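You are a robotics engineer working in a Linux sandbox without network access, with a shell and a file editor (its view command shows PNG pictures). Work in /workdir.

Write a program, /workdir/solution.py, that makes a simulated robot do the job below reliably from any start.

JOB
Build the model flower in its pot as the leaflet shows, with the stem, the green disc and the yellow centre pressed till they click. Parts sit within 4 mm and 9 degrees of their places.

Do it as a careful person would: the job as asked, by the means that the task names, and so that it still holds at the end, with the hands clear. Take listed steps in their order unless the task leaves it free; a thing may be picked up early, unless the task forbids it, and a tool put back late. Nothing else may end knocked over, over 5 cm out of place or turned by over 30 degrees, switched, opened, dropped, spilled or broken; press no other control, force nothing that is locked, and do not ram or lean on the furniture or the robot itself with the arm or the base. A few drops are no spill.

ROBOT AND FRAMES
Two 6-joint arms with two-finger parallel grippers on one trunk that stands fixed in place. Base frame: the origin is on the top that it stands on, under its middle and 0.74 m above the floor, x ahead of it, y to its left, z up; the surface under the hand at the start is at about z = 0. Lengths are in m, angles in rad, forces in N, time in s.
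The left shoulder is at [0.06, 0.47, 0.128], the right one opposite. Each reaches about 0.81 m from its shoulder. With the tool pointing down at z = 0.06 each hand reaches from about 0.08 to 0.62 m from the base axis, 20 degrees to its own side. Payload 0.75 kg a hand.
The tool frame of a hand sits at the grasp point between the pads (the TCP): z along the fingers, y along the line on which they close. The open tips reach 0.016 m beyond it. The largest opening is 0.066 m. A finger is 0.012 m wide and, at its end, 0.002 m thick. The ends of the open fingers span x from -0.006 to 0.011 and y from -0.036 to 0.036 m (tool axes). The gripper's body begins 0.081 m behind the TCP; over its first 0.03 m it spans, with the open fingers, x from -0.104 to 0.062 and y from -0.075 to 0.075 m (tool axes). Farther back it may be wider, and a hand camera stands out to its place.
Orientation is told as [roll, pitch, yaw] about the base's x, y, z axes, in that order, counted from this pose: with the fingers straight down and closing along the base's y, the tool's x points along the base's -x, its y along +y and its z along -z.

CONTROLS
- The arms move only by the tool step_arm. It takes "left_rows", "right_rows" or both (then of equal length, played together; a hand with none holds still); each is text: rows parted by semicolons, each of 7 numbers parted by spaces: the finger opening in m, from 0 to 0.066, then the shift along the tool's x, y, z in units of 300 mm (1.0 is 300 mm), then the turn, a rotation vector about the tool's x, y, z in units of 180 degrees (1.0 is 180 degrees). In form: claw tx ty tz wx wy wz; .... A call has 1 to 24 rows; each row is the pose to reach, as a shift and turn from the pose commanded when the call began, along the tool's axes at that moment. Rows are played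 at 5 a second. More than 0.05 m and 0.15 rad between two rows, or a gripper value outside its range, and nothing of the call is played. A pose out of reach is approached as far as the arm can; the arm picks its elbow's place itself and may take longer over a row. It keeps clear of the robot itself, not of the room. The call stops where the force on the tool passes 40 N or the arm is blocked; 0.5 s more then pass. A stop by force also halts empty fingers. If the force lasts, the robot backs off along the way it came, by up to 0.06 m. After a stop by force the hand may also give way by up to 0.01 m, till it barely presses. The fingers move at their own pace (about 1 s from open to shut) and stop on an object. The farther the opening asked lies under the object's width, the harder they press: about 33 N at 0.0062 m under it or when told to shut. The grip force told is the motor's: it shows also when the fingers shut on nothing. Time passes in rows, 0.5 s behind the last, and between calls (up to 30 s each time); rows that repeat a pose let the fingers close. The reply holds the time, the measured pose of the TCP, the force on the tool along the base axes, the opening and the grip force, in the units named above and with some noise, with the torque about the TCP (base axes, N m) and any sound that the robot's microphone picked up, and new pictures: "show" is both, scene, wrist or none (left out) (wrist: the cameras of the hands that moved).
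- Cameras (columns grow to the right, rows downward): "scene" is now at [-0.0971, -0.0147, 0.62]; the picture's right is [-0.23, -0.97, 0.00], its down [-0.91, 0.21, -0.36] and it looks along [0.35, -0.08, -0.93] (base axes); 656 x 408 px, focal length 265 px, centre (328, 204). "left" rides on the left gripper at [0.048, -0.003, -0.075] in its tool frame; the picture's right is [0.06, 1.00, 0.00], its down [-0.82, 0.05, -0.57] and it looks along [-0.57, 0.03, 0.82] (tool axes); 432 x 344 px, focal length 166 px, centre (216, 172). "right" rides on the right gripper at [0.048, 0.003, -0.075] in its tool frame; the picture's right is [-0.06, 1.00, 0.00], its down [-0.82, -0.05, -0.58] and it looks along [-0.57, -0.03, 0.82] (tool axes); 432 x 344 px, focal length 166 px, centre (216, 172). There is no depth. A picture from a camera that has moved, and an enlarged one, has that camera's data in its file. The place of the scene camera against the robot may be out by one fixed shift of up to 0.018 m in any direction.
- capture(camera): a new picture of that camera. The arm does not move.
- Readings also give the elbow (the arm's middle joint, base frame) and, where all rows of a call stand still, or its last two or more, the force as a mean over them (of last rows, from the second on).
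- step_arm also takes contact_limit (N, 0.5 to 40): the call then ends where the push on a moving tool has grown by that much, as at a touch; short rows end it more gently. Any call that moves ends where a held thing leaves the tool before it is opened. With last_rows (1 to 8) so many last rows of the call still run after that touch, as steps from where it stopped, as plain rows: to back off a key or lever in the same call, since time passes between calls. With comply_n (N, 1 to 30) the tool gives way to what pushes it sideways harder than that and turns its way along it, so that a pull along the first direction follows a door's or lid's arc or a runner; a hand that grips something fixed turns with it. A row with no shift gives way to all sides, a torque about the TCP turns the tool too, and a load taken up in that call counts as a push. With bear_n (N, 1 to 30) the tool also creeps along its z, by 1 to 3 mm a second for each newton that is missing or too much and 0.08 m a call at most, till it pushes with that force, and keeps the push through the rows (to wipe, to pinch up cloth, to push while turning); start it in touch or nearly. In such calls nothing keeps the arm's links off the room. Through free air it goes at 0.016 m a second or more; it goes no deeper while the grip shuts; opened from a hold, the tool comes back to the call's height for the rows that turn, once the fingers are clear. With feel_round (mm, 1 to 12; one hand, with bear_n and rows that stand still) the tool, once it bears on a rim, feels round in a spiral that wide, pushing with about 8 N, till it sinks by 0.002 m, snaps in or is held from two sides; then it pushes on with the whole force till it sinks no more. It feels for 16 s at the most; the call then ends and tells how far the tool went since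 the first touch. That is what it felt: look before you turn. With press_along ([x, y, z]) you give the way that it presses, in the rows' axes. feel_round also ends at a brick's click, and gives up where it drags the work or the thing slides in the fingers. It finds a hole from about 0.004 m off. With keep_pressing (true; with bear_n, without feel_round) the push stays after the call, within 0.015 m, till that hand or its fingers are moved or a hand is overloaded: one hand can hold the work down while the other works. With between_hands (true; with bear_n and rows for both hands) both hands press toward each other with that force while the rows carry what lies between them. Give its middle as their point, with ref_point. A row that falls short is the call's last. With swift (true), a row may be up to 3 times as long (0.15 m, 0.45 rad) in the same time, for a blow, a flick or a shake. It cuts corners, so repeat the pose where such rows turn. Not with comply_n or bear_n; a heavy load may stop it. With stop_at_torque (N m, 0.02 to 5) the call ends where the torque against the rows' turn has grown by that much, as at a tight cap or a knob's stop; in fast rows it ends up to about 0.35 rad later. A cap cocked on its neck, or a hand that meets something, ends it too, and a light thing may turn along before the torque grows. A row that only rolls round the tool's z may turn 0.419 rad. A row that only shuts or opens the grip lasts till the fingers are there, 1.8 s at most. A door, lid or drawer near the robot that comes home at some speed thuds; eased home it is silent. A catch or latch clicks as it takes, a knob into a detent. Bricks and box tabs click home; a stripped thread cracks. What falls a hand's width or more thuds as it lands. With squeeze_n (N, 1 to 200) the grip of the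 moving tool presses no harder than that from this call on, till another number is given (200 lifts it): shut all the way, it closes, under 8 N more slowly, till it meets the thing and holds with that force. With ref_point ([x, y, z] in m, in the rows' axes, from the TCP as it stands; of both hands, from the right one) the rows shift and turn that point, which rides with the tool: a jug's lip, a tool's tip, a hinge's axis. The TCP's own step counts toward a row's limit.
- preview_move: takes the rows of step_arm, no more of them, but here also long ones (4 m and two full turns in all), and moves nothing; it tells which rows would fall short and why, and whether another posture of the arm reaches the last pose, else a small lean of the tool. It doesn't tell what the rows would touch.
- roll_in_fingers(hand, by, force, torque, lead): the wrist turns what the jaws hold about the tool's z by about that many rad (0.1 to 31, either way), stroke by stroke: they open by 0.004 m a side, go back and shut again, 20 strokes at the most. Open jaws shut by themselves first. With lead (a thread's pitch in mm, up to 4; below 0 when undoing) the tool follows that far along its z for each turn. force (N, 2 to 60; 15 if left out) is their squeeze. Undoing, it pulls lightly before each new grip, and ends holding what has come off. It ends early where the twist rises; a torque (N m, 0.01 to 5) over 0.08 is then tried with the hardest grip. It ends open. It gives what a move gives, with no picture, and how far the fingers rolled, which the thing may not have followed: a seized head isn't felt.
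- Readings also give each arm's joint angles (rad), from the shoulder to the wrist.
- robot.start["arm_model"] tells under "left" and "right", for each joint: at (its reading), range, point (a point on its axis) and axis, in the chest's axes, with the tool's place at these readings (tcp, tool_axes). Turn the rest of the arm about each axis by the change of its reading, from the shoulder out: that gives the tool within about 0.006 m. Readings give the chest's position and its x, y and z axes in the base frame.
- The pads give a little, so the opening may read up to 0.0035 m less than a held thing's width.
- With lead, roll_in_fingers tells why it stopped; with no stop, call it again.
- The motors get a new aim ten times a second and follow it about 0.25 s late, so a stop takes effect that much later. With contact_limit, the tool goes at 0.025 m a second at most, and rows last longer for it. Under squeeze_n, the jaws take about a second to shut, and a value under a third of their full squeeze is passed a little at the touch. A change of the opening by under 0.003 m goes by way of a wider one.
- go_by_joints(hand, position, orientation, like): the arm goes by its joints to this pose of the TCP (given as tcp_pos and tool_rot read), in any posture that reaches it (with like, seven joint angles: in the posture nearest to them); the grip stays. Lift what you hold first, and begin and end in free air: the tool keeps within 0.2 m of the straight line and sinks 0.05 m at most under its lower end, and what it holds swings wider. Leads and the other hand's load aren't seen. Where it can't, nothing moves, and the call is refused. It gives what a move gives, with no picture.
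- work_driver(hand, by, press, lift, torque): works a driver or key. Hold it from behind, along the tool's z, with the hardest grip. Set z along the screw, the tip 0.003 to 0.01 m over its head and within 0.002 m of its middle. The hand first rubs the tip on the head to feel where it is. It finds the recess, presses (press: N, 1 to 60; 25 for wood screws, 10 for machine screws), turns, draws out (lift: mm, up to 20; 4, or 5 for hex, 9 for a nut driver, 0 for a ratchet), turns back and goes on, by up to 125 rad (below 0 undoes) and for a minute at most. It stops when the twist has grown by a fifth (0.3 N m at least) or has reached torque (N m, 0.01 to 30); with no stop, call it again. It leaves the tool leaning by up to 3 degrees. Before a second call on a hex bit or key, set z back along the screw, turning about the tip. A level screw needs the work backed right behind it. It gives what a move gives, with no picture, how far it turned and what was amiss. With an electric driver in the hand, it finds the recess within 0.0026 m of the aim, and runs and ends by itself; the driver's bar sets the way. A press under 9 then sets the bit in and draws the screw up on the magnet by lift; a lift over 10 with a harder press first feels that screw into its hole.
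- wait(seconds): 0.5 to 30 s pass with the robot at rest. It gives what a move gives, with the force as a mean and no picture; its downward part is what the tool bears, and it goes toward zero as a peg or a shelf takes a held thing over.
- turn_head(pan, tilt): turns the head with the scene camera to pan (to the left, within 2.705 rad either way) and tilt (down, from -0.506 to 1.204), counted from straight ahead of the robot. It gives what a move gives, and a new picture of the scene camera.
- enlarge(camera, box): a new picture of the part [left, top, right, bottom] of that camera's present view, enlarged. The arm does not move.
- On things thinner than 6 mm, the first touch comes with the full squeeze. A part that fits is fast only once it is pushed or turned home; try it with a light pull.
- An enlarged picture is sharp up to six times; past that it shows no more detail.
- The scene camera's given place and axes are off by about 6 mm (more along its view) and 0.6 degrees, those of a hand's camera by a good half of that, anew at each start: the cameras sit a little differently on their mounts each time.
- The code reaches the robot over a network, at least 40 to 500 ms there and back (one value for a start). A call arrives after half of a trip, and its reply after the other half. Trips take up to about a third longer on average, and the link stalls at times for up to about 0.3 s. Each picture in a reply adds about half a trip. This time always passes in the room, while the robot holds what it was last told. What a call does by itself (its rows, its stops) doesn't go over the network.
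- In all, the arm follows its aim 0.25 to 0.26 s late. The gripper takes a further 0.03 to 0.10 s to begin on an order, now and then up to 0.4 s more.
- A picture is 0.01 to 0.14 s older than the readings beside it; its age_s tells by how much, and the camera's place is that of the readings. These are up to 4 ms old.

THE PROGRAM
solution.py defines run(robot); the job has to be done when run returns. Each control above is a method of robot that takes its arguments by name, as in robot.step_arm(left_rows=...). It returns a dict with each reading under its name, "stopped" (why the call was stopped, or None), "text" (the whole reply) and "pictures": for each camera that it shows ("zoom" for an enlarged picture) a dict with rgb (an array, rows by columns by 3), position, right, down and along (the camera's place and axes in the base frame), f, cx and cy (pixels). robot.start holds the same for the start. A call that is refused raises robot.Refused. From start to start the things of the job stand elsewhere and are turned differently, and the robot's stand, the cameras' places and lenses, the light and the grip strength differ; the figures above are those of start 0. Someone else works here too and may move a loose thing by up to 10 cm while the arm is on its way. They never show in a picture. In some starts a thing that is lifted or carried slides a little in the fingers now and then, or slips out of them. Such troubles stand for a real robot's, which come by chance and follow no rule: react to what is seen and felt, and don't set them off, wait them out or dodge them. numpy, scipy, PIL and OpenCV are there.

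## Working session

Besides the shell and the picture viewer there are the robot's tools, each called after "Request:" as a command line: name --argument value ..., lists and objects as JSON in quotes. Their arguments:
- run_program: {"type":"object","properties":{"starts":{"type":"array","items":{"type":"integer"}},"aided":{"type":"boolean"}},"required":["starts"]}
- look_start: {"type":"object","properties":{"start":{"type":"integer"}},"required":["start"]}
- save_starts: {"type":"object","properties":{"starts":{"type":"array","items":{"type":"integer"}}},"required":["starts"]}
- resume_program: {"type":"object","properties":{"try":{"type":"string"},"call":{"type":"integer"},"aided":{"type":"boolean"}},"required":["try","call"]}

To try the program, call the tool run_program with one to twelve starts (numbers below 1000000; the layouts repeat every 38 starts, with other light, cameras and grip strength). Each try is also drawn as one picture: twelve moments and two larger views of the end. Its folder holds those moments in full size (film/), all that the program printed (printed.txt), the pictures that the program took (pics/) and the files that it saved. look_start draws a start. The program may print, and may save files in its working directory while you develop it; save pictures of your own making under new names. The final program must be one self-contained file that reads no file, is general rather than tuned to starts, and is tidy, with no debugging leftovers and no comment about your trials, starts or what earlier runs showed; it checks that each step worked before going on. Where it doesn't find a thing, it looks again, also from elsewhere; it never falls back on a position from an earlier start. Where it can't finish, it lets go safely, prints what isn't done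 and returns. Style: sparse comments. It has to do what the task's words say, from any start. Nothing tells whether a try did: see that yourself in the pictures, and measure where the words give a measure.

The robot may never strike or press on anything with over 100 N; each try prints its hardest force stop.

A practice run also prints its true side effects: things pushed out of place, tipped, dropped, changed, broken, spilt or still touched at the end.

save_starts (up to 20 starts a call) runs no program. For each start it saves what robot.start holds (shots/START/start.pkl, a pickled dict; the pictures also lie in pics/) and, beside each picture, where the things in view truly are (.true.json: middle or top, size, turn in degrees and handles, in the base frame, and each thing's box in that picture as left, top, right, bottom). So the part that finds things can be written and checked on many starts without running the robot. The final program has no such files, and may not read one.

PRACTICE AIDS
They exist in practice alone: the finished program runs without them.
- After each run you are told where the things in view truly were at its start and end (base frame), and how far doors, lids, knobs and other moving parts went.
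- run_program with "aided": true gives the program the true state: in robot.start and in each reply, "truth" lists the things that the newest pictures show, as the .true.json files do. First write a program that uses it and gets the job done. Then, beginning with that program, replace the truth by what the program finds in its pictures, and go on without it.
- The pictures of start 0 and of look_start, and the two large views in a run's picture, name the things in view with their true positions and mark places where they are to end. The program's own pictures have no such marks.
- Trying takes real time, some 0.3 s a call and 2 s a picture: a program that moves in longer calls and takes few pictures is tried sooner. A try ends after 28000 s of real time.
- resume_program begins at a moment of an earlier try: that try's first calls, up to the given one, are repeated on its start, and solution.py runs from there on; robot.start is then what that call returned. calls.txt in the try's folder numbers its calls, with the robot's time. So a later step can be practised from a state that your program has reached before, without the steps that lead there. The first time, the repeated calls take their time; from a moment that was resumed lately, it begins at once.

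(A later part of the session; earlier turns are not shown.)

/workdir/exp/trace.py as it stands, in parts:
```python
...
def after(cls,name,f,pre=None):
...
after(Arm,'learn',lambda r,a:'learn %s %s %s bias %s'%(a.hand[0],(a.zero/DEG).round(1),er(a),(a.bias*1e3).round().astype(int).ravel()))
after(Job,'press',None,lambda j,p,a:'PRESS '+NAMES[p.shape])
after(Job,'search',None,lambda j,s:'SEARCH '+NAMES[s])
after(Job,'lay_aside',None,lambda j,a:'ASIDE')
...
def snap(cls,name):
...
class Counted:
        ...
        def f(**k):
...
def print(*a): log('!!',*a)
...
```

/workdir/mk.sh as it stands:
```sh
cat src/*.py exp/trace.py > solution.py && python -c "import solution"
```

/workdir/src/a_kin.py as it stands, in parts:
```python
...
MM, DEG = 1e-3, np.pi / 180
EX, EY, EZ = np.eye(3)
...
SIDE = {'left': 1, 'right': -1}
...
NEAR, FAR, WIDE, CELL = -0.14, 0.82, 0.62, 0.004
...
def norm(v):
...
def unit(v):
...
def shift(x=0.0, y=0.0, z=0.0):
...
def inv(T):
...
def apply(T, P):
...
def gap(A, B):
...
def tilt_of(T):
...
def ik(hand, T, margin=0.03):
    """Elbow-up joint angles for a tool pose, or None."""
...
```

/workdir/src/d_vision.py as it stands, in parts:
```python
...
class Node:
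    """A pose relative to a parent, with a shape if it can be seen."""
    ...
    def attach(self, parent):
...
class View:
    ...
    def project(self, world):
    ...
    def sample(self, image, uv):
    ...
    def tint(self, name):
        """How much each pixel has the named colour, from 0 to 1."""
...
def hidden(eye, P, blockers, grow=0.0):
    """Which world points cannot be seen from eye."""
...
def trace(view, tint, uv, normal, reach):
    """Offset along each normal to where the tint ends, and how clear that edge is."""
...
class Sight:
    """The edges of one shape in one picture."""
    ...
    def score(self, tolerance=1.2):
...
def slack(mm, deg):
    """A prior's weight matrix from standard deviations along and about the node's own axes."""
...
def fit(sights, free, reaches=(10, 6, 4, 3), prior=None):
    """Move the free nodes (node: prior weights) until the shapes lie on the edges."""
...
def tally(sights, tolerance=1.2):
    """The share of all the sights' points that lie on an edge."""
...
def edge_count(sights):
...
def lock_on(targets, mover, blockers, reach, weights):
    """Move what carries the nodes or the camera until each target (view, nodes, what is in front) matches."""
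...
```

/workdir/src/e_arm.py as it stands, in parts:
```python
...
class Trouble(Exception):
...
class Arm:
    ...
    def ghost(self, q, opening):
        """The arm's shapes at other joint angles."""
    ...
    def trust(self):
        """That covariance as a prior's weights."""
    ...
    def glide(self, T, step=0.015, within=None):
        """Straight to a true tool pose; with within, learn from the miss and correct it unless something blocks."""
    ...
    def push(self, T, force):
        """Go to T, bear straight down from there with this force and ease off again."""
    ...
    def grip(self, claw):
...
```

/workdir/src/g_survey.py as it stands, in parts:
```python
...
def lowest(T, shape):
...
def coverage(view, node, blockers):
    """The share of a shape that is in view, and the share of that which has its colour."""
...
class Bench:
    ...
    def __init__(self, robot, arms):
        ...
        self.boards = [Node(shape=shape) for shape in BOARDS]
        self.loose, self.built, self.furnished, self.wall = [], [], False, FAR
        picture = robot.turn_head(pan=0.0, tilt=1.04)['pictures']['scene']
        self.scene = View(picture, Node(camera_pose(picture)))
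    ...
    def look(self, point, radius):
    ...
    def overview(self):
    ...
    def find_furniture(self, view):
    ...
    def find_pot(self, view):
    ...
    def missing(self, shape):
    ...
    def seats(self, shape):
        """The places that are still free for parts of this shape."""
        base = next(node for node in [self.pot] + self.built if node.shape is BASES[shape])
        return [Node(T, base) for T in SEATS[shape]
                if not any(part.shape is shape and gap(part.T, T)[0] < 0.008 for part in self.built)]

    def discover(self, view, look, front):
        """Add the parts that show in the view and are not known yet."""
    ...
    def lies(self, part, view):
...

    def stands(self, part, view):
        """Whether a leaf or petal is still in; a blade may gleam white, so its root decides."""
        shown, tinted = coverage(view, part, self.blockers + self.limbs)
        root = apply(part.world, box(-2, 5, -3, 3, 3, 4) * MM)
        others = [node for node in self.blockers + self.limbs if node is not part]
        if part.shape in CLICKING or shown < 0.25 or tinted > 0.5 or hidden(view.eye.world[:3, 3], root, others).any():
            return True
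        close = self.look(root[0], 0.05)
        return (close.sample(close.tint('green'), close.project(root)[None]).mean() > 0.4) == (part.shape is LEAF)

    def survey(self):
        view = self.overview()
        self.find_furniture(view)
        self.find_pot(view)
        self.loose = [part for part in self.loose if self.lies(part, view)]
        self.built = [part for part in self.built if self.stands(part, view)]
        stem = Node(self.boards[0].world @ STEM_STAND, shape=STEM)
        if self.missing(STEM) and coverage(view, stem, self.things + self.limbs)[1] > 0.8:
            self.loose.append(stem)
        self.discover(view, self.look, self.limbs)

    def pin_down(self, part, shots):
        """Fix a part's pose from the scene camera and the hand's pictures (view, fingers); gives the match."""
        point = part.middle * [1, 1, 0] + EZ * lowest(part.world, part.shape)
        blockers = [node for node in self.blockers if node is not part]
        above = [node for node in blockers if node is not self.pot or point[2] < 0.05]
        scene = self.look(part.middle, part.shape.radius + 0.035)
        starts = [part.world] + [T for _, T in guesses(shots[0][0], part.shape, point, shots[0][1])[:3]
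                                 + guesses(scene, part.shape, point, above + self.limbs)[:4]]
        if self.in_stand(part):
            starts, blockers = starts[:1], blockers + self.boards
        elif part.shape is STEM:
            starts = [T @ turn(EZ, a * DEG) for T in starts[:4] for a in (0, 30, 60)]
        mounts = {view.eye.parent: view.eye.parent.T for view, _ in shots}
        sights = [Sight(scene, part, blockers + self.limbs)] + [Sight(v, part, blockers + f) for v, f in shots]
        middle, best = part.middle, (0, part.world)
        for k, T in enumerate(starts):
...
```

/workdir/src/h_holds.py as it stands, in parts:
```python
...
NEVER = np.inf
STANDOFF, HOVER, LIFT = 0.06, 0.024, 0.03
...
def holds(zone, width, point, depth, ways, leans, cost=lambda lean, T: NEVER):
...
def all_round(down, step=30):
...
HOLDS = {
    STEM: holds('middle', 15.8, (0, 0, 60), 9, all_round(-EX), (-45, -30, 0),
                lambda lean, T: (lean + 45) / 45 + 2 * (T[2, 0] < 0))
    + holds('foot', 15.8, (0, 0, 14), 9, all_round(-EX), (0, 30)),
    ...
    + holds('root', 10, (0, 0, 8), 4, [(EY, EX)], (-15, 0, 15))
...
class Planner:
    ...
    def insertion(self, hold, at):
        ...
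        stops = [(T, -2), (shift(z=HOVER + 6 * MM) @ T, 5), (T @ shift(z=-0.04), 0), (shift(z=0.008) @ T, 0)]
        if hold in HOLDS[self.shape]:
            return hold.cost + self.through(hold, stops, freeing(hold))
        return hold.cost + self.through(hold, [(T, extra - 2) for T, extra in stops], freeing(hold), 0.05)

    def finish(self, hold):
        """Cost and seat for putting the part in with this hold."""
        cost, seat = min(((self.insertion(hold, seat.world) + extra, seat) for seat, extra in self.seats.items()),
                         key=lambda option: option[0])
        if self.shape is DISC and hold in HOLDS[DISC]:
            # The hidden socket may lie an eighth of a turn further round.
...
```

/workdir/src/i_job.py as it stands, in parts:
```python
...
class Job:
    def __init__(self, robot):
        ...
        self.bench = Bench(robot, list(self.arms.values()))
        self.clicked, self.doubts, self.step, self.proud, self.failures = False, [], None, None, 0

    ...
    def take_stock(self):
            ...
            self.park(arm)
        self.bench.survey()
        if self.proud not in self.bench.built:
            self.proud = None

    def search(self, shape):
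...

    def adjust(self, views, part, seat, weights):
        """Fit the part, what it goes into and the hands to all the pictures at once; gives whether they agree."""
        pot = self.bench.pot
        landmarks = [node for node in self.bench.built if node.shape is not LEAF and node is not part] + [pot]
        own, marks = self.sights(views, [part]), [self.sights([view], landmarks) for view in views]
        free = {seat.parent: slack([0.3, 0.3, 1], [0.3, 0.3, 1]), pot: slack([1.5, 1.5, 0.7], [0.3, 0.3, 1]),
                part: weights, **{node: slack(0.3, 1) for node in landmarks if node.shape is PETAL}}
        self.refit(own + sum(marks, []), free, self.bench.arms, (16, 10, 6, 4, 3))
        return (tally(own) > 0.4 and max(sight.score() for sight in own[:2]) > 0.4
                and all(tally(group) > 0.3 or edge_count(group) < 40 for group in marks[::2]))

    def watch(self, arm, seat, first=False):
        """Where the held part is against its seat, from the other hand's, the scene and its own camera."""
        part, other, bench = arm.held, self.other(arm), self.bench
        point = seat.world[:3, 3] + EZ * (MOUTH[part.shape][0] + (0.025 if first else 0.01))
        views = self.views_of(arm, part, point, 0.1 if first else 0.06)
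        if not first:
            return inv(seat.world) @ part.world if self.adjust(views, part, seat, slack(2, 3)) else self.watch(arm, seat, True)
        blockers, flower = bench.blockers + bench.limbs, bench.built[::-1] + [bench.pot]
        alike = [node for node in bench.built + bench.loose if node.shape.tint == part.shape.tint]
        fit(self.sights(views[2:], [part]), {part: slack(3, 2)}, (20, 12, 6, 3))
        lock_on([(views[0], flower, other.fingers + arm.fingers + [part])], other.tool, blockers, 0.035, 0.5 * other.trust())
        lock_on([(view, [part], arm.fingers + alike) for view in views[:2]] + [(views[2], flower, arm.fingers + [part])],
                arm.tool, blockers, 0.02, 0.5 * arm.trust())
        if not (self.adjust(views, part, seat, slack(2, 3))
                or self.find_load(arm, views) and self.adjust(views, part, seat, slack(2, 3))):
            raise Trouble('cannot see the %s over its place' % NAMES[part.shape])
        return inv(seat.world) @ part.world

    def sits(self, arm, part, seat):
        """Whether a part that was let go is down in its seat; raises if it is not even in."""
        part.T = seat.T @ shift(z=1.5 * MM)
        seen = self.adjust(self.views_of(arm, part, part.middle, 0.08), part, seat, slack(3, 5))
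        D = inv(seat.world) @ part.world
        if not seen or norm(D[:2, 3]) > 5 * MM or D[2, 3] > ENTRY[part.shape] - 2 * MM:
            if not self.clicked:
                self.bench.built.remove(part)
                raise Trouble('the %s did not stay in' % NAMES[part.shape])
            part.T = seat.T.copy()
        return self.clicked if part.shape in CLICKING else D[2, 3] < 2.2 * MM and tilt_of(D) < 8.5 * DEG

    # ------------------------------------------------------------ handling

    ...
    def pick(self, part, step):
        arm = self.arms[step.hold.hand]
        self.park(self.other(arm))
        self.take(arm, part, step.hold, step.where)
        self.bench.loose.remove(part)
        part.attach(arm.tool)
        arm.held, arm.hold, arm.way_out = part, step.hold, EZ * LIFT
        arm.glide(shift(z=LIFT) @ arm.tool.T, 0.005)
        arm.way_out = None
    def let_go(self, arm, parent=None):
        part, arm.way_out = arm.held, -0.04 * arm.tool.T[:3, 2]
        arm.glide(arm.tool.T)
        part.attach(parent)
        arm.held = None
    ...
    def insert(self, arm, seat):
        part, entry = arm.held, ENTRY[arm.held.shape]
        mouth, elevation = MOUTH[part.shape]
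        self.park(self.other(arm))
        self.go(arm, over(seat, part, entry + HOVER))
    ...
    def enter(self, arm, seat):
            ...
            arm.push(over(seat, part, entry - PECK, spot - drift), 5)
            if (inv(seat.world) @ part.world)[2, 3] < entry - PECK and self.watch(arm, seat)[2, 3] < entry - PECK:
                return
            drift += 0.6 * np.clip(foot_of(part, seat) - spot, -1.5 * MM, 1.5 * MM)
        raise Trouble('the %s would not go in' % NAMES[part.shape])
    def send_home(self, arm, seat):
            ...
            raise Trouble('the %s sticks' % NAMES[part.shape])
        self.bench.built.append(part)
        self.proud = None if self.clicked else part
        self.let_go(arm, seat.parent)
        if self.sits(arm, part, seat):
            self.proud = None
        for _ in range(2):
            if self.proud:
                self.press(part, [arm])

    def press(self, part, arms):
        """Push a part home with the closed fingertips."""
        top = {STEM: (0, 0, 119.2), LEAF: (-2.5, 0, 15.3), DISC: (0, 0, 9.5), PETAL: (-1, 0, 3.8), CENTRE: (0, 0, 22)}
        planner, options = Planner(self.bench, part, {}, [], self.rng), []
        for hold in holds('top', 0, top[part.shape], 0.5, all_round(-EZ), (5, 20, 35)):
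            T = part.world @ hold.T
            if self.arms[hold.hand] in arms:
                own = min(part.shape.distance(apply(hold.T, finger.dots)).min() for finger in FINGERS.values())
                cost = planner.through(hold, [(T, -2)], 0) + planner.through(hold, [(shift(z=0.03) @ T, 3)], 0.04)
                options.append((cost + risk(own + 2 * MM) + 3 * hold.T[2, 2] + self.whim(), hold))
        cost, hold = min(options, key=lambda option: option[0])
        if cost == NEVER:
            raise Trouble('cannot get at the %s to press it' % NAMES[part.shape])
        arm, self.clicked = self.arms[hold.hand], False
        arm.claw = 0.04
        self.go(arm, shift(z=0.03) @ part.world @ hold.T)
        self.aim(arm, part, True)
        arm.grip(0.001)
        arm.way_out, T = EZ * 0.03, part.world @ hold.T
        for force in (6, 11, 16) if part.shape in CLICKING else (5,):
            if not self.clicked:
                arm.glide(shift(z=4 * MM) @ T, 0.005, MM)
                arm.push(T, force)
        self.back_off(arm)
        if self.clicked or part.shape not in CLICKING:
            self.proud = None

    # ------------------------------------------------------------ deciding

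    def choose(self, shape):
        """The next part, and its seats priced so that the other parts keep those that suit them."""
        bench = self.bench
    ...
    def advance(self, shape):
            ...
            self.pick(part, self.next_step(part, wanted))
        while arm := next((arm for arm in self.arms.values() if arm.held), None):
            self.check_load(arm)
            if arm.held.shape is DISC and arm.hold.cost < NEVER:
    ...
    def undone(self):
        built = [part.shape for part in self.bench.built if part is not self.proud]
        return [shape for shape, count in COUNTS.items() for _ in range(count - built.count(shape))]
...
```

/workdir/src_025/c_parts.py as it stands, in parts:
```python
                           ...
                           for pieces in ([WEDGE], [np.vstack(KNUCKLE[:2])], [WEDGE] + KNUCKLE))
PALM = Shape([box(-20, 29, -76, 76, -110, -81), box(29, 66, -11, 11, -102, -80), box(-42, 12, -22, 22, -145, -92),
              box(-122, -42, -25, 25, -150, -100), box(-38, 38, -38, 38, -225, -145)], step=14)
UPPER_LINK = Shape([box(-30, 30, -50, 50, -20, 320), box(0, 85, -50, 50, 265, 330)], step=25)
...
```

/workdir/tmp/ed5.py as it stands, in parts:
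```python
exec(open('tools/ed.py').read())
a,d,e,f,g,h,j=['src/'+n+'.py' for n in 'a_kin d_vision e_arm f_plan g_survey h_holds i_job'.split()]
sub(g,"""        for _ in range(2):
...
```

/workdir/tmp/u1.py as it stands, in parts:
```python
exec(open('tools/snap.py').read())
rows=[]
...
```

View /workdir/tmp/a.png

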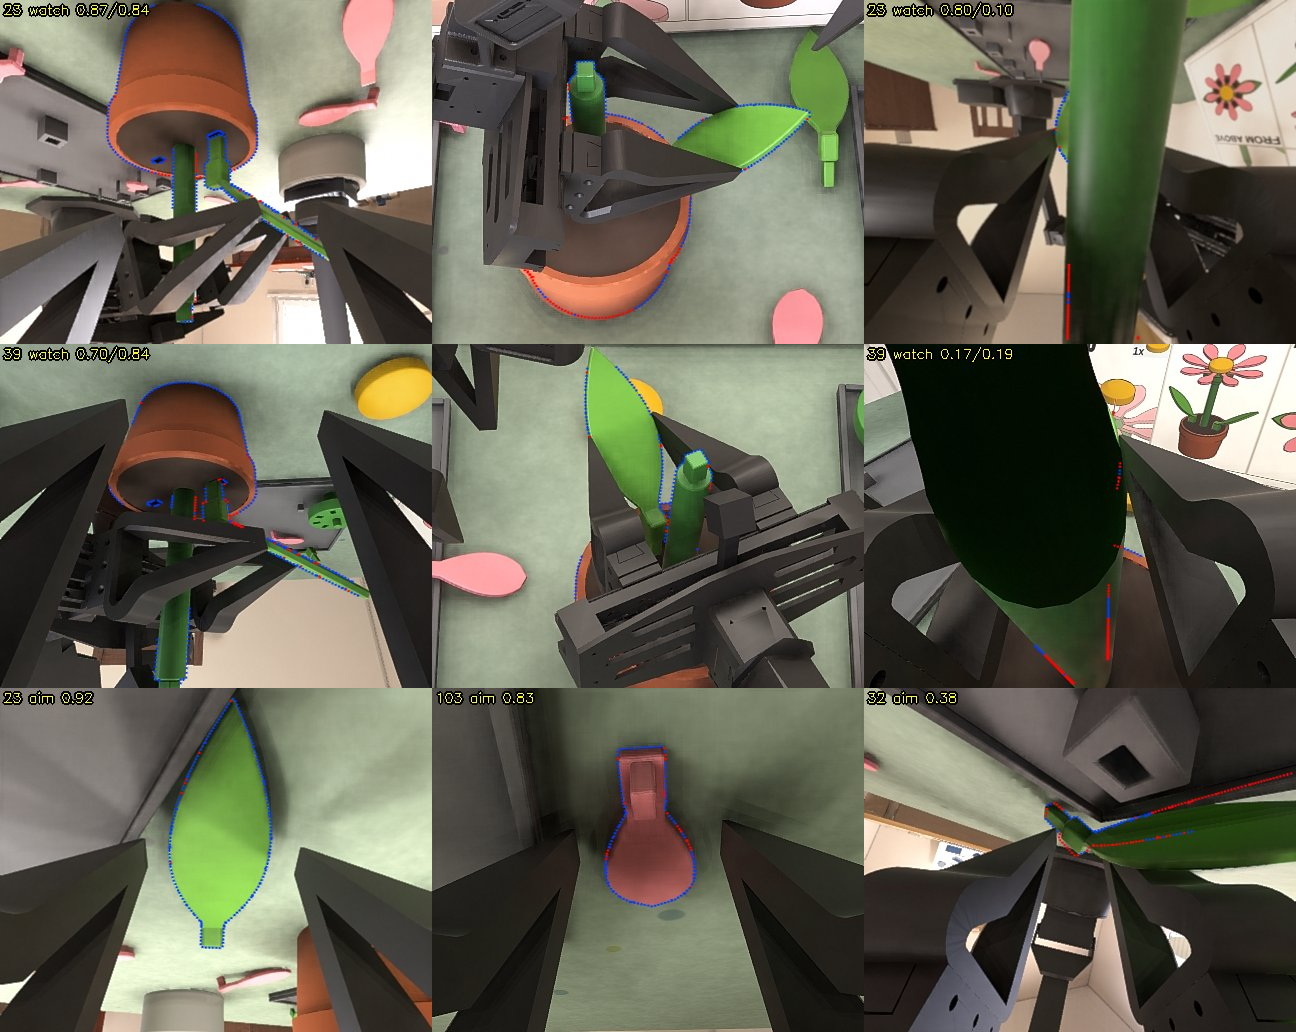

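```bash
cd /workdir && cat > tmp/u2.py <<'EOF'
exec(open('tools/snap.py').read())
for st,n in ((6,22),(6,23),(6,27),(6,28),(6,33)):
    name,a,r=replay('026',st,n);j,arm,part=a[:3];b=j.bench
    out=[]
    for nm,x in zip(('palm','f1','f2','up','fore'),arm.body):
        d=[(x.shape.distance(apply(inv(x.world)@t.world,t.shape.dots)).min(),SHAPES.index(t.shape),apply(inv(x.world)@t.world,t.shape.dots)[np.argmin(x.shape.distance(apply(inv(x.world)@t.world,t.shape.dots)))]) for t in b.things if t is not part]
        m=min(d,key=lambda d:d[0]);out.append('%s %.0f(%d) %s z%.0f'%(nm,m[0]*1e3,m[1],(m[2]*1e3).round() if m[0]<.03 else '',lowest(x.world,x.shape)*1e3))
    print(n,' | '.join(out),arm.q.round(2))
EOF
python3 tmp/u2.py; sed -n 1,200p runs/026_start6/log.txt | awk '$1>=162 && $1<=190' | cut -c1-170
```

```text
22 palm 50(1)  z83 | f1 32(2)  z25 | f2 15(2) [20. -2. 31.] z24 | up 92(2)  z98 | fore 98(1)  z204 [-0.75  0.38  1.78 -0.5   1.17  2.12]
23 palm 46(8)  z72 | f1 30(2) [ 50. -26.   2.] z14 | f2 5(2) [13. -1. 21.] z12 | up 93(2)  z98 | fore 95(1)  z194 [-0.76  0.39  1.8  -0.51  1.13  2.14]
27 palm 49(1)  z82 | f1 31(2)  z23 | f2 14(2) [19. -0. 30.] z23 | up 93(2)  z98 | fore 94(1)  z203 [-0.75  0.39  1.76 -0.49  1.2   2.1 ]
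28 palm 48(8)  z71 | f1 29(2) [ 50. -25.   1.] z11 | f2 5(2) [11. -1. 21.] z12 | up 95(2)  z98 | fore 93(1)  z193 [-0.76  0.41  1.78 -0.5   1.16  2.12]
33 palm 26(2) [ 92. -30. -55.] z42 | f1 26(2) [ 55. -21. -22.] z8 | f2 4(2) [11. -5. 16.] z8 | up 99(2)  z96 | fore 65(1)  z164 [-0.68  0.51  1.73 -0.69  1.3   2.29]
  162 #19 survey built 1 loose 12 missing [0, 0, 0, 0, 0] pot [251.1   5.7   0.8] [ 0.2  0.3 86.2]
  172 #20 pin 0.78 0.08 0.03 leaf [233.2 108.2  14.7] [-0.9 50.7 29.4] 0.81
  172 plan pick l:blade/34:-23- insert l:blade/34:-23-
  172 take leaf l:blade/34:-23- open 49
  176   #21 aim 0.83 [  2.9   1.1 -62.5] [ 0.1  0.4 -0.1] e[2 1 1][0 0 0]
  178   #22 aim 0.89 [  1.   -0.5 -20.2] [-0.4  0.4 -0.6] e[2 1 1][0 0 1]
  181   #23 aim 0.92 [ 2.2  0.5 -7.7] [-1.   0.6 -0.4] e[1 1 1][0 0 1]
  181   gripped 49.3
  181 !! Setback: the left hand cannot get at the leaf.
  189 #24 survey built 1 loose 12 missing [0, 0, 0, 0, 0] pot [251.1   5.7   0.8] [ 0.2  0.3 86.2]
```

```bash
cd /workdir && cp -r src src_026 && cat > tmp/e1.py <<'EOF'
exec(open('tools/ed.py').read())
sub('c_parts','''PALM = Shape([box(-20, 29, -76, 76, -110, -81), box(29, 66, -11, 11, -102, -80), box(-42, 12, -22, 22, -145, -92),
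              box(-122, -42, -25, 25, -150, -100), box(-38, 38, -38, 38, -225, -145)], step=14)''',
'''PALM = Shape([box(-20, 29, -76, 76, -110, -81), box(-19, 19, -25, 25, -82, -72), box(29, 66, -11, 11, -102, -80),
              box(-42, 12, -22, 22, -145, -92), box(-122, -42, -25, 25, -150, -100), box(-38, 38, -38, 38, -225, -145)],
             step=14)''')
sub('h_holds','''        if hold in HOLDS[self.shape]:
            return hold.cost + self.through(hold, stops, freeing(hold))
        return hold.cost + self.through(hold, [(T, extra - 2) for T, extra in stops], freeing(hold), 0.05)
''','''        if hold in HOLDS[self.shape]:
            cost = self.through(hold, stops, freeing(hold))
        else:
            cost = self.through(hold, [(T, extra - 2) for T, extra in stops], freeing(hold), 0.05)
        if cost < NEVER and self.shape is LEAF:
            eye = T @ self.spaces[hold.hand].arm.eye.T
            cost += 12 * hidden(eye[:3, 3], apply(at, LEAF.points), self.bench.built).mean()
        return hold.cost + cost
''')
sub('g_survey','''        self.loose, self.built, self.furnished, self.wall = [], [], False, FAR
''','''        self.furnished, self.wall = False, FAR
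        # Proud parts are those built ones that are not known to be right down in their seats.
        self.loose, self.built, self.proud = [], [], []
''')
sub('g_survey','''        base = next(node for node in [self.pot] + self.built if node.shape is BASES[shape])
        return [Node(T, base) for T in SEATS[shape]
''','''        return [Node(T, base) for base in [self.pot] + self.built if base.shape is BASES[shape] for T in SEATS[shape]
''')
between('g_survey','''    def stands(self, part, view):''','''    def pin_down(''','''    def stands(self, part, view):
        """Whether a leaf or petal is still in; a blade may gleam white, so its root decides."""
        shown, tinted = coverage(view, part, self.blockers + self.limbs)
        root = apply(part.world, box(-2, 5, -3, 3, 3, 4) * MM)
        others = [node for node in self.blockers + self.limbs if node is not part]
        if part.shape in CLICKING or shown < 0.25 or tinted > 0.5 or hidden(view.eye.world[:3, 3], root, others).any():
            return True
        close = self.look(root[0], 0.05)
        return (close.sample(close.tint('green'), close.project(root)[None]).mean() > 0.4) == (part.shape is LEAF)

    def reclaim(self, shape, view):
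        """Take back parts that were given up for lost but stand in a seat."""
        for part in [Node(seat.T, seat.parent, shape) for seat in self.seats(shape)]:
            shown, tinted = coverage(view, part, self.blockers + self.limbs)
            if self.missing(shape) > 0 and shown > 0.4 and tinted > 0.8:
                sight = Sight(self.look(part.middle, 0.07), part, self.blockers + self.limbs)
                fit([sight], {part: slack(1, 4)})
                if sight.score() > 0.55:
                    self.built.append(part)
                    self.proud.append(part)

    def survey(self):
        view = self.overview()
        self.find_furniture(view)
        self.find_pot(view)
        self.loose = [part for part in self.loose if self.lies(part, view)]
        self.built = [part for part in self.built if self.stands(part, view)]
        self.proud = [part for part in self.proud if part in self.built]
        for shape in (LEAF, PETAL):
            self.reclaim(shape, view)
        stem = Node(self.boards[0].world @ STEM_STAND, shape=STEM)
        if self.missing(STEM) and coverage(view, stem, self.things + self.limbs)[1] > 0.8:
            self.loose.append(stem)
        self.discover(view, self.look, self.limbs)

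''')
f='i_job'
sub(f,"self.clicked, self.doubts, self.step, self.proud, self.failures = False, [], None, None, 0","self.clicked, self.doubts, self.step, self.failures = False, [], None, 0\n        self.presses = collections.Counter()")
sub(f,'''        self.bench.survey()
        if self.proud not in self.bench.built:
            self.proud = None
''','''        self.bench.survey()
''')
between(f,'''    def adjust(self''','''    # ------------------------------------------------------------ handling''','''    def adjust(self, views, part, seat, weights):
        """Fit the part, the flower and the hands to all the pictures; gives for each whether it bears that out."""
        pot = self.bench.pot
        landmarks = [node for node in self.bench.built if node.shape is not LEAF and node is not part] + [pot]
        own, marks = self.sights(views, [part]), [self.sights([view], landmarks) for view in views]
        free = {seat.parent: slack([0.3, 0.3, 1], [0.3, 0.3, 1]), pot: slack([1.5, 1.5, 0.7], [0.3, 0.3, 1]),
                part: weights, **{node: slack(0.3, 1) for node in landmarks if node.shape is PETAL}}
        self.refit(own + sum(marks, []), free, self.bench.arms, (16, 10, 6, 4, 3))
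        seen = tally(own) > 0.4 and max(sight.score() for sight in own[:2]) > 0.4
        return [seen and (tally(group) > 0.3 or edge_count(group) < 40) for group in marks]

    def watch(self, arm, seat, afresh=False):
        """Where the held part is against its seat, from the other hand's, the scene and its own camera."""
        def agreed():
            return all(self.adjust(views, part, seat, slack(2, 3))[::2])

        part, other, bench = arm.held, self.other(arm), self.bench
        point = seat.world[:3, 3] + EZ * (MOUTH[part.shape][0] + (0.025 if afresh else 0.01))
        views = self.views_of(arm, part, point, 0.1 if afresh else 0.06)
        if not afresh:
            return inv(seat.world) @ part.world if agreed() else self.watch(arm, seat, True)
        blockers, flower, hand = bench.blockers + bench.limbs, bench.built[::-1] + [bench.pot], arm.fingers + [part]
        alike = [node for node in bench.built + bench.loose if node.shape.tint == part.shape.tint]
        fit(self.sights(views[2:], [part]), {part: slack(3, 2)}, (20, 12, 6, 3))
        lock_on([(views[0], flower, other.fingers + hand)], other.tool, blockers, 0.035, 0.5 * other.trust())
        lock_on([(view, [part], arm.fingers + alike) for view in views[:2]] + [(views[2], flower, hand)],
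                arm.tool, blockers, 0.02, 0.5 * arm.trust())
        if not (agreed() or self.find_load(arm, views) and agreed()):
            raise Trouble('cannot see the %s over its place' % NAMES[part.shape])
        return inv(seat.world) @ part.world

    def face(self, arm, part, seat, ghosts=((),)):
        """Bring the hand's camera to where it sees into the seat from the side, past the other arm's ghosts."""
        mouth, elevation = MOUTH[part.shape]
        avoid = [unit(self.bench.scene.eye.world[:3, 3] - seat.world[:3, 3])]
        if part.shape not in CLICKING:
            avoid.append(0.8 * seat.world[:3, 0])
        blockers = [n for n in self.bench.built if n is not part and (n.shape in (LEAF, PETAL) or part.shape is LEAF)]
        self.post(arm, apply(seat.world, box(-4, 4, -4, 4, 2, 8) * MM + EZ * mouth), [*ghosts[0], *blockers],
                  elevation, (0.19, 0.25), avoid, [node for ghost in ghosts for node in ghost])

    def sits(self, views, part, seat):
        """Whether a part that was let go is seen in its seat; if it is right down it is no longer proud."""
        part.T = seat.T @ shift(z=1.5 * MM)
        seen = self.adjust(views, part, seat, slack(3, 5))[0]
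        D = inv(seat.world) @ part.world
        if not seen or norm(D[:2, 3]) > 5 * MM or D[2, 3] > ENTRY[part.shape] - 2 * MM:
            part.T = seat.T.copy()
            return False
        leeway = 1 + 0.25 * self.presses[part]
        if D[2, 3] < 2.2 * MM * leeway and tilt_of(D) < 8.5 * DEG * leeway:
            if part.shape not in CLICKING or self.presses[part] > 1:
                self.bench.proud.remove(part)
        return True

''')
between(f,'''        mouth, elevation = MOUTH[part.shape]
        self.park(self.other(arm))''','''        self.watch(arm, seat, True)
        arm.way_out''','''        self.park(self.other(arm))
        self.go(arm, over(seat, part, entry + HOVER))
        poses = over(seat, part, entry + 3 * MM), over(seat, part, 0), over(seat, part, 0) @ shift(z=-0.04)
        joints = [ik(arm.hand, T, 0) for T in poses] + [arm.q]
        self.face(self.other(arm), part, seat, [arm.ghost(q, freeing(arm.hold)) for q in joints if q is not None])
''')
sub(f,'''            if (inv(seat.world) @ part.world)[2, 3] < entry - PECK and self.watch(arm, seat)[2, 3] < entry - PECK:
                return
''','''            if self.clicked or self.watch(arm, seat)[2, 3] < entry - PECK:
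                return
''')
between(f,'''        self.bench.built.append(part)
        self.proud = None if''','''    # ------------------------------------------------------------ deciding''','''        self.bench.built.append(part)
        self.bench.proud += [] if self.clicked else [part]
        self.let_go(arm, seat.parent)
        part.T = seat.T.copy()
        if part in self.bench.proud:
            self.sits(self.views_of(arm, part, part.middle, 0.08), part, seat)

    def secure(self, part):
        """Look again at a part that may stand proud, and press it if it does."""
        bench = self.bench
        seat = Node(min(SEATS[part.shape], key=lambda T: gap(T, part.T)[1]), part.parent)
        arm = min(bench.arms, key=lambda arm: self.whim() - SIDE[arm.hand] * seat.world[1, 0] / 4)
        self.face(arm, part, seat)
        views = [eye.look(part.middle, 0.09) for eye in (arm, bench)]
        lock_on([(views[0], bench.built[::-1] + [bench.pot], arm.fingers)], arm.tool, bench.blockers + bench.limbs,
                0.035, 0.5 * arm.trust())
        if not self.sits(views, part, seat):
            bench.built.remove(part)
            raise Trouble('the %s did not stay in' % NAMES[part.shape])
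        if part in bench.proud:
            self.park(arm)
            self.press(part)

    def press(self, part):
        """Push a part home with the closed fingertips."""
        top = {STEM: (0, 0, 119.2), LEAF: (-2.5, 0, 15.3), DISC: (0, 0, 9.5), PETAL: (-1, 0, 3.8), CENTRE: (0, 0, 22)}
        planner, options = Planner(self.bench, part, {}, [], self.rng), []
        for hold in holds('top', 0, top[part.shape], 0.5, all_round(-EZ), (5, 20, 35)):
            T = part.world @ hold.T
            own = min(part.shape.distance(apply(hold.T, finger.dots)).min() for finger in FINGERS.values())
            cost = planner.through(hold, [(T, -2)], 0) + planner.through(hold, [(shift(z=0.03) @ T, 3)], 0.04)
            options.append((cost + risk(own + 2 * MM) + 3 * hold.T[2, 2] + self.whim(), hold))
        cost, hold = min(options, key=lambda option: option[0])
        if cost == NEVER:
            raise Trouble('cannot get at the %s to press it' % NAMES[part.shape])
        arm, self.clicked = self.arms[hold.hand], False
        arm.claw = 0.04
        self.go(arm, shift(z=0.03) @ part.world @ hold.T)
        self.aim(arm, part, True)
        arm.grip(0.001)
        arm.way_out, T = EZ * 0.03, part.world @ hold.T
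        for force in (6, 11, 16) if part.shape in CLICKING else (5,):
            arm.glide(shift(z=4 * MM) @ T, 0.005, MM)
            arm.push(T, force + 2 * min(self.presses[part], 3))
            if self.clicked:
                self.bench.proud.remove(part)
                break
        self.presses[part] += 1
        self.back_off(arm)

''')
sub(f,'''        while arm := next((arm for arm in self.arms.values() if arm.held), None):
            self.check_load(arm)''','''        for arm in filter(lambda arm: arm.held, self.bench.arms * 4):
            self.check_load(arm)''')
sub(f,"if part is not self.proud]","if part not in self.bench.proud]")
sub(f,'''                if self.proud:
                    self.press(self.proud, self.bench.arms)
''','''                if self.bench.proud:
                    self.secure(self.bench.proud[0])
''')
EOF
cat tools/ed.py; python3 tmp/e1.py && sed -n '/def send_home/,/def secure/p' src/i_job.py
```

```text
def sub(f,a,b,n=1):
    s=open(f).read();assert s.count(a)>=1,(f,a);open(f,'w').write(s.replace(a,b) if n==0 else s.replace(a,b,n))
def between(f,a,b,new):
    s=open(f).read();i=s.index(a);j=s.index(b,i) if b else len(s);open(f,'w').write(s[:i]+new+s[j:])Traceback (most recent call last):
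  File "/workdir/tmp/e1.py", line 2, in <module>
    sub('c_parts','''PALM = Shape([box(-20, 29, -76, 76, -110, -81), box(29, 66, -11, 11, -102, -80), box(-42, 12, -22, 22, -145, -92),
    ~~~^^^^^^^^^^^^^^^^^^^^^^^^^^^^^^^^^^^^^^^^^^^^^^^^^^^^^^^^^^^^^^^^^^^^^^^^^^^^^^^^^^^^^^^^^^^^^^^^^^^^^^^^^^^^^^^^^^^^^^^^^^^^^^^^
                  box(-122, -42, -25, 25, -150, -100), box(-38, 38, -38, 38, -225, -145)], step=14)''',
                  ^^^^^^^^^^^^^^^^^^^^^^^^^^^^^^^^^^^^^^^^^^^^^^^^^^^^^^^^^^^^^^^^^^^^^^^^^^^^^^^^^^^^^
    '''PALM = Shape([box(-20, 29, -76, 76, -110, -81), box(-19, 19, -25, 25, -82, -72), box(29, 66, -11, 11, -102, -80),
    ^^^^^^^^^^^^^^^^^^^^^^^^^^^^^^^^^^^^^^^^^^^^^^^^^^^^^^^^^^^^^^^^^^^^^^^^^^^^^^^^^^^^^^^^^^^^^^^^^^^^^^^^^^^^^^^^^^^^
                  box(-42, 12, -22, 22, -145, -92), box(-122, -42, -25, 25, -150, -100), box(-38, 38, -38, 38, -225, -145)],
                  ^^^^^^^^^^^^^^^^^^^^^^^^^^^^^^^^^^^^^^^^^^^^^^^^^^^^^^^^^^^^^^^^^^^^^^^^^^^^^^^^^^^^^^^^^^^^^^^^^^^^^^^^^^
                 step=14)''')
                 ^^^^^^^^^^^^
  File "<string>", line 2, in sub
FileNotFoundError: [Errno 2] No such file or directory: 'c_parts'
```

```bash
cd /workdir && cat > tools/ed.py <<'EOF'
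def _p(f): return f if '.' in f else '/workdir/src/%s.py'%f
def sub(f,a,b,n=1):
    f=_p(f);s=open(f).read();assert s.count(a)>=1,(f,a);open(f,'w').write(s.replace(a,b) if n==0 else s.replace(a,b,n))
def between(f,a,b,new):
    f=_p(f);s=open(f).read();i=s.index(a);j=s.index(b,i) if b else len(s);open(f,'w').write(s[:i]+new+s[j:])
EOF
cat >> tmp/e1.py <<'EOF'
sub(f,'''        arm.glide(arm.tool.T)
        part.attach(parent)''','''        with contextlib.suppress(Trouble):
            arm.glide(arm.tool.T)
        part.attach(parent)''')
t='exp/trace.py'
sub(t,"lambda j,p,a:'PRESS '","lambda j,p:'PRESS '")
sub(t,"after(Job,'search'","after(Job,'secure',None,lambda j,p:'SECURE '+NAMES[p.shape])\nafter(Job,'search'")
EOF
python3 tmp/e1.py && sh mk.sh && cat tools/lg.py | head -40; cat tmp/t3.py; time python3 tmp/t3.py 2 3 4 21 2>&1 | cut -c1-600
```

```text
import sys,re
# condensed log: lg.py run start [t0 t1]
f='runs/%s_start%s/log.txt'%(sys.argv[1],sys.argv[2]);t0,t1=(list(map(float,sys.argv[3:5]))+[1e9])[:2] if len(sys.argv)>3 else (0,1e9)
out=[];aim=None
def nums(s): return [[float(x) for x in g.split()] for g in re.findall(r'\[([-\d\. e]+)\]',s)]
def v(a,d=1): return ','.join(('%.*f'%(d,x)).replace('-0.0','0').replace('0.0','0') if abs(x)<.05 else '%.*f'%(d,x) for x in a)
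for l in open(f):
    m=re.match(r'\s*(\d+) +(.*)',l)
    if not m: out.append('\n'+l.rstrip());continue
    t,s=int(m[1]),re.sub(' +',' ',m[2]);w=s.split()
    if not t0<=t<=t1: continue
    k=w[1] if w[0][0]=='#' else w[0]
    if k=='aim': n=nums(s);aim='aim%s(%s)%s'%(w[0],v(n[0]),w[2][1:]);continue
    if aim: out.append(aim);aim=None
    if k=='survey': out.append('\n%d %s b%s l%s pot(%s;%.0f)'%(t,w[0],w[3],w[5],v(nums(s)[-2][:2],0),nums(s)[-1][2]))
    elif k=='pin': n=nums(s);out.append('pin%s %s(%s;%s)%s'%(w[0],re.search('[a-z]{4,}',s)[0],v(n[0],0),v(n[1],0),w[-1][1:]))
    elif k=='plan': out.append('<'+' '.join(w[1:]).replace('insert','ins').replace('root/','r').replace('blade/','b')+'>')
    elif k in('take','learn','enter'): pass
    elif k in('peck','push'): out.append('%s%s(%s)'%(k[:2],w[1],v(nums(s)[0])))
    elif k=='gripped': out.append('g'+w[1])
    elif k=='load':
        n=nums(s)
        if max(map(abs,n[0]))>2.5 or max(map(abs,n[1]))>6 or float(w[2])<.6: out.append('load%s(%s;%s)%s'%(w[0],v(n[0],0),v(n[1],0),w[2][1:]))
    elif k=='watch':
        n=nums(s);sc=[float(x) for x in re.findall(r'\b[01]\.\d\d\b',s.split('[')[0])]
        out.append('w%s(%s,%.1f)%s'%(w[0],v(n[2]),n[0][2],'?' if min(sc)<.3 else ''))
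    elif k=='sits': n=nums(s);out.append('sits%s(%s;%s)%s'%(w[0],v(n[0]),v(n[1],0),w[-1][0]))
    elif k=='>>':
        m=re.search(r'(\w+) hand\).* at (\d+) N',s)
        out.append('STOP%s%s'%(m[1][0],m[2]) if m else 'BODY' if "robot's body" in s else s[3:90])
    elif k=='truth': pass
    else: out.append(s.replace('Setback: ','')[:110])
print(' '.join(out))
exec(open('tools/lib.py').read());exec(open('tools/fake.py').read())
class FA:
    link_poses=Arm.link_poses
    def __init__(s,h): s.hand=h;s.base=[Node(pose(p=shoulder(h)*[1,1,0]),shape=sh) for sh in (PLATE,TURRET)];s.load=[];s.body=[]
def world(st):
    b=Bench.__new__(Bench);b.arms=[FA(h) for h in HANDS];N=[n for n in map(from_truth,ALLT[st]) if n];b.mast=Node(shape=MAST)
    b.pot=[n for n in N if n.shape is POT][0];b.leaflet=([n for n in N if n.shape is LEAFLET]+[Node(upright((.6,0,0),-np.pi/2),shape=LEAFLET)])[0]
    b.boards=[n for n in N if n.shape in BOARDS];b.loose=[n for n in N if n.shape in COUNTS];b.built=[];b.wall=.724
    for n in b.loose:
        t=tilt_of(n.world)/DEG;m=n.middle;R=None;y=np.arctan2(-n.T[0,1],n.T[1,1])
        if t>120: R=RESTS[n.shape][1]
        elif n.shape is PETAL and t>40: R=turn(EX,t*DEG)@turn(EY,.2)
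        elif n.shape is LEAF and t>70: R=RESTS[LEAF][2]
        if R is not None: n.T=turn(EZ,y)@R;n.T[:3,3]=m-n.T[:3,:3]@n.shape.middle
        if n.shape is not STEM: b.settle(n,Node(pose(p=m+EZ)))
    return b
rng=np.random.default_rng(0)
def choose(b,shape):
    parts=[p for p in b.loose if p.shape is shape];seats=b.seats(shape)
    if COUNTS[shape]==1: return parts[0],dict.fromkeys(seats,0)
    H=[h for h in HOLDS[shape] if h.cost<NEVER];P=[Planner(b,p,{},[],rng) for p in parts]
    picks=np.array([[pl.pick(h,pl.part.world)[0] for h in H] for pl in P]);puts=np.array([[P[0].insertion(h,s.world) for s in seats] for h in H])
    C=np.minimum((picks[:,:,None]+puts).min(1),8);C+=[[6*ramp(norm((p.middle-b.pot.middle)[:2]),.1,.16)] for p in parts];r,c=linear_sum_assignment(C);k=np.argmin(C[r,c])
    return parts[r[k]],{s:2.0*(i!=c[k]) for i,s in enumerate(seats)}
for st in map(int,sys.argv[1:]):
    b=world(st);out=[];t0=time.time()
    for sh in COUNTS:
        while any(p.shape is sh for p in b.loose):
            p,seats=choose(b,sh);pl=Planner(b,p,seats,[],rng)
            try:
                S=pl.plan();seat=S[-1].where
                if S[-1].kind=='aside': out.append('ASIDE');raise Trouble
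                if S[0].hold not in HOLDS[sh]: out.append('askew')
                out.append(NAMES[sh][0].upper()+':'+S[0].hold.hand[0]+''.join({'rest':'_','pass':'^'}[s.kind]+s.hold.hand[0] for s in S[1:-1])+('!' if S[-1].hold.zone=='blade' else '')+'%.0f/%.0f'%(pl.pick(S[0].hold,p.world)[0],pl.insertion(S[-1].hold,seat.world)))
            except Trouble: out.append(NAMES[sh].upper()+'-FAIL');seat=list(seats)[0]
            b.loose.remove(p);p.parent=seat.parent;p.T=seat.T@(turn(EY,.1)@shift(z=.001) if sh is PETAL else np.eye(4));b.built.append(p)
    print(st,'t%.0f'%(time.time()-t0),' '.join(out),flush=True)
Traceback (most recent call last):
  File "/workdir/tmp/t3.py", line 29, in <module>
    p,seats=choose(b,sh);pl=Planner(b,p,seats,[],rng)
            ~~~~~~^^^^^^
  File "/workdir/tmp/t3.py", line 22, in choose
    picks=np.array([[pl.pick(h,pl.part.world)[0] for h in H] for pl in P]);puts=np.array([[P[0].insertion(h,s.world) for s in seats] for h in H])
                                                                                           ~~~~~~~~~~~~~~^^^^^^^^^^^
  File "/workdir/src/h_holds.py", line 148, in insertion
    eye = T @ self.spaces[hold.hand].arm.eye.T
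              ^^^^^^^^^^^^^^^^^^^^^^^^^^^^^^
AttributeError: 'FA' object has no attribute 'eye'
real	0m2.470s
user	0m3.159s
sys	0m0.368s
```

```bash
cd /workdir && sed -i 's/s.load=\[\];s.body=\[\]$/s.load=[];s.body=[];s.eye=Node(shift(.048,0,-.075))/' tmp/t3.py && sed -i 's/    for sh in COUNTS:$/    for sh in list(COUNTS)[:int(os.environ.get("N",5))]:/' tmp/t3.py && export OMP_NUM_THREADS=1 OPENBLAS_NUM_THREADS=1; (N=2 timeout 500 python3 tmp/t3.py $(seq 0 18) > tmp/o1.txt 2>&1 &  N=2 timeout 500 python3 tmp/t3.py $(seq 19 37) > tmp/o2.txt 2>&1; wait); cat tmp/o1.txt tmp/o2.txt | cut -c1-100 | paste - - | column -t -s$'\t'
```

```text
bash: column: command not found
```

```bash
cd /workdir && cat tmp/o1.txt tmp/o2.txt | cut -c1-100 | paste - - 
```

```text
0 t13 S:l0/1 L:l!0/4 L:r_l!0/6	1 t2 S:l0/0 L:r!0/6 L:l_r!0/4
2 t3 S:r0/0 L:r!1/6 L:l_r!0/4	3 t2 S:l0/0 L:r!0/4 L:l!0/7
4 t3 S:l0/0 L:r_l!0/4 L:l_r!0/4	5 t1 S:l0/0 L:l!0/4 L:l^r!0/4
6 t2 S:l0/0 L:l_l!0/4 L:r!0/4	7 t2 S:l0/0 L:r!0/4 L:l_l!0/4
8 t2 S:l0/0 L:l!1/6 L:r_l!0/4	9 t4 S:l0/0 L:l^r_l!2/4 L:r_l!0/6
10 t23 S:l0/0 L:l_r!0/5 ASIDE LEAF-FAIL	11 t2 S:l0/0 L:r!0/6 L:l_r!0/5
12 t2 S:l0/0 L:r!1/4 L:l_l!0/4	13 t3 S:l0/0 L:l!2/4 L:r_l!0/4
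14 t12 S:l0/0 L:r!1/4 askew L:l!3/4	15 t2 S:l0/0 L:r_r!0/4 L:r!0/6
16 t2 S:l0/0 L:r!1/4 L:l_r!0/4	17 t4 S:r0/1 L:l_r!0/4 L:r!3/6
18 t3 S:l0/0 L:r!1/4 L:l_r!0/6	19 t4 S:l0/0 L:l_l!0/4 L:r_r!0/4
20 t18 S:l0/0 L:r!1/4 ASIDE LEAF-FAIL	21 t5 S:r0/0 L:l^r_r!1/4 L:r_r!0/4
22 t2 S:l0/0 L:l_r!0/4 L:r^l!0/5	23 t3 S:l0/1 L:l!1/4 L:r_r!0/5
24 t3 S:l0/1 L:l!1/4 L:l_l!1/5	25 t2 S:l0/0 L:r!1/6 L:r!1/4
26 t3 S:l0/0 L:l!1/4 L:r_l!0/4	27 t2 S:l0/0 L:r!1/4 L:l_l!0/4
28 t2 S:l0/0 L:r!1/4 L:r!0/6	29 t3 S:r0/0 L:r!3/4 L:l_r!0/4
30 t2 S:l0/0 L:l!1/4 L:r_r!0/4	31 t4 S:r0/0 L:r!1/4 L:l_r!0/4
32 t5 S:r0/0 L:r!0/4 L:l_r!0/4	33 t2 S:l0/0 L:r!1/4 L:l_l!0/4
34 t2 S:l0/0 L:l!1/4 L:r_r!0/4	35 t2 S:l0/0 L:l!1/4 L:r!0/6
36 t2 S:l0/0 L:r!2/4 L:l^r!0/7	37 t2 S:l0/1 L:l^r!1/4 L:l!1/4
```

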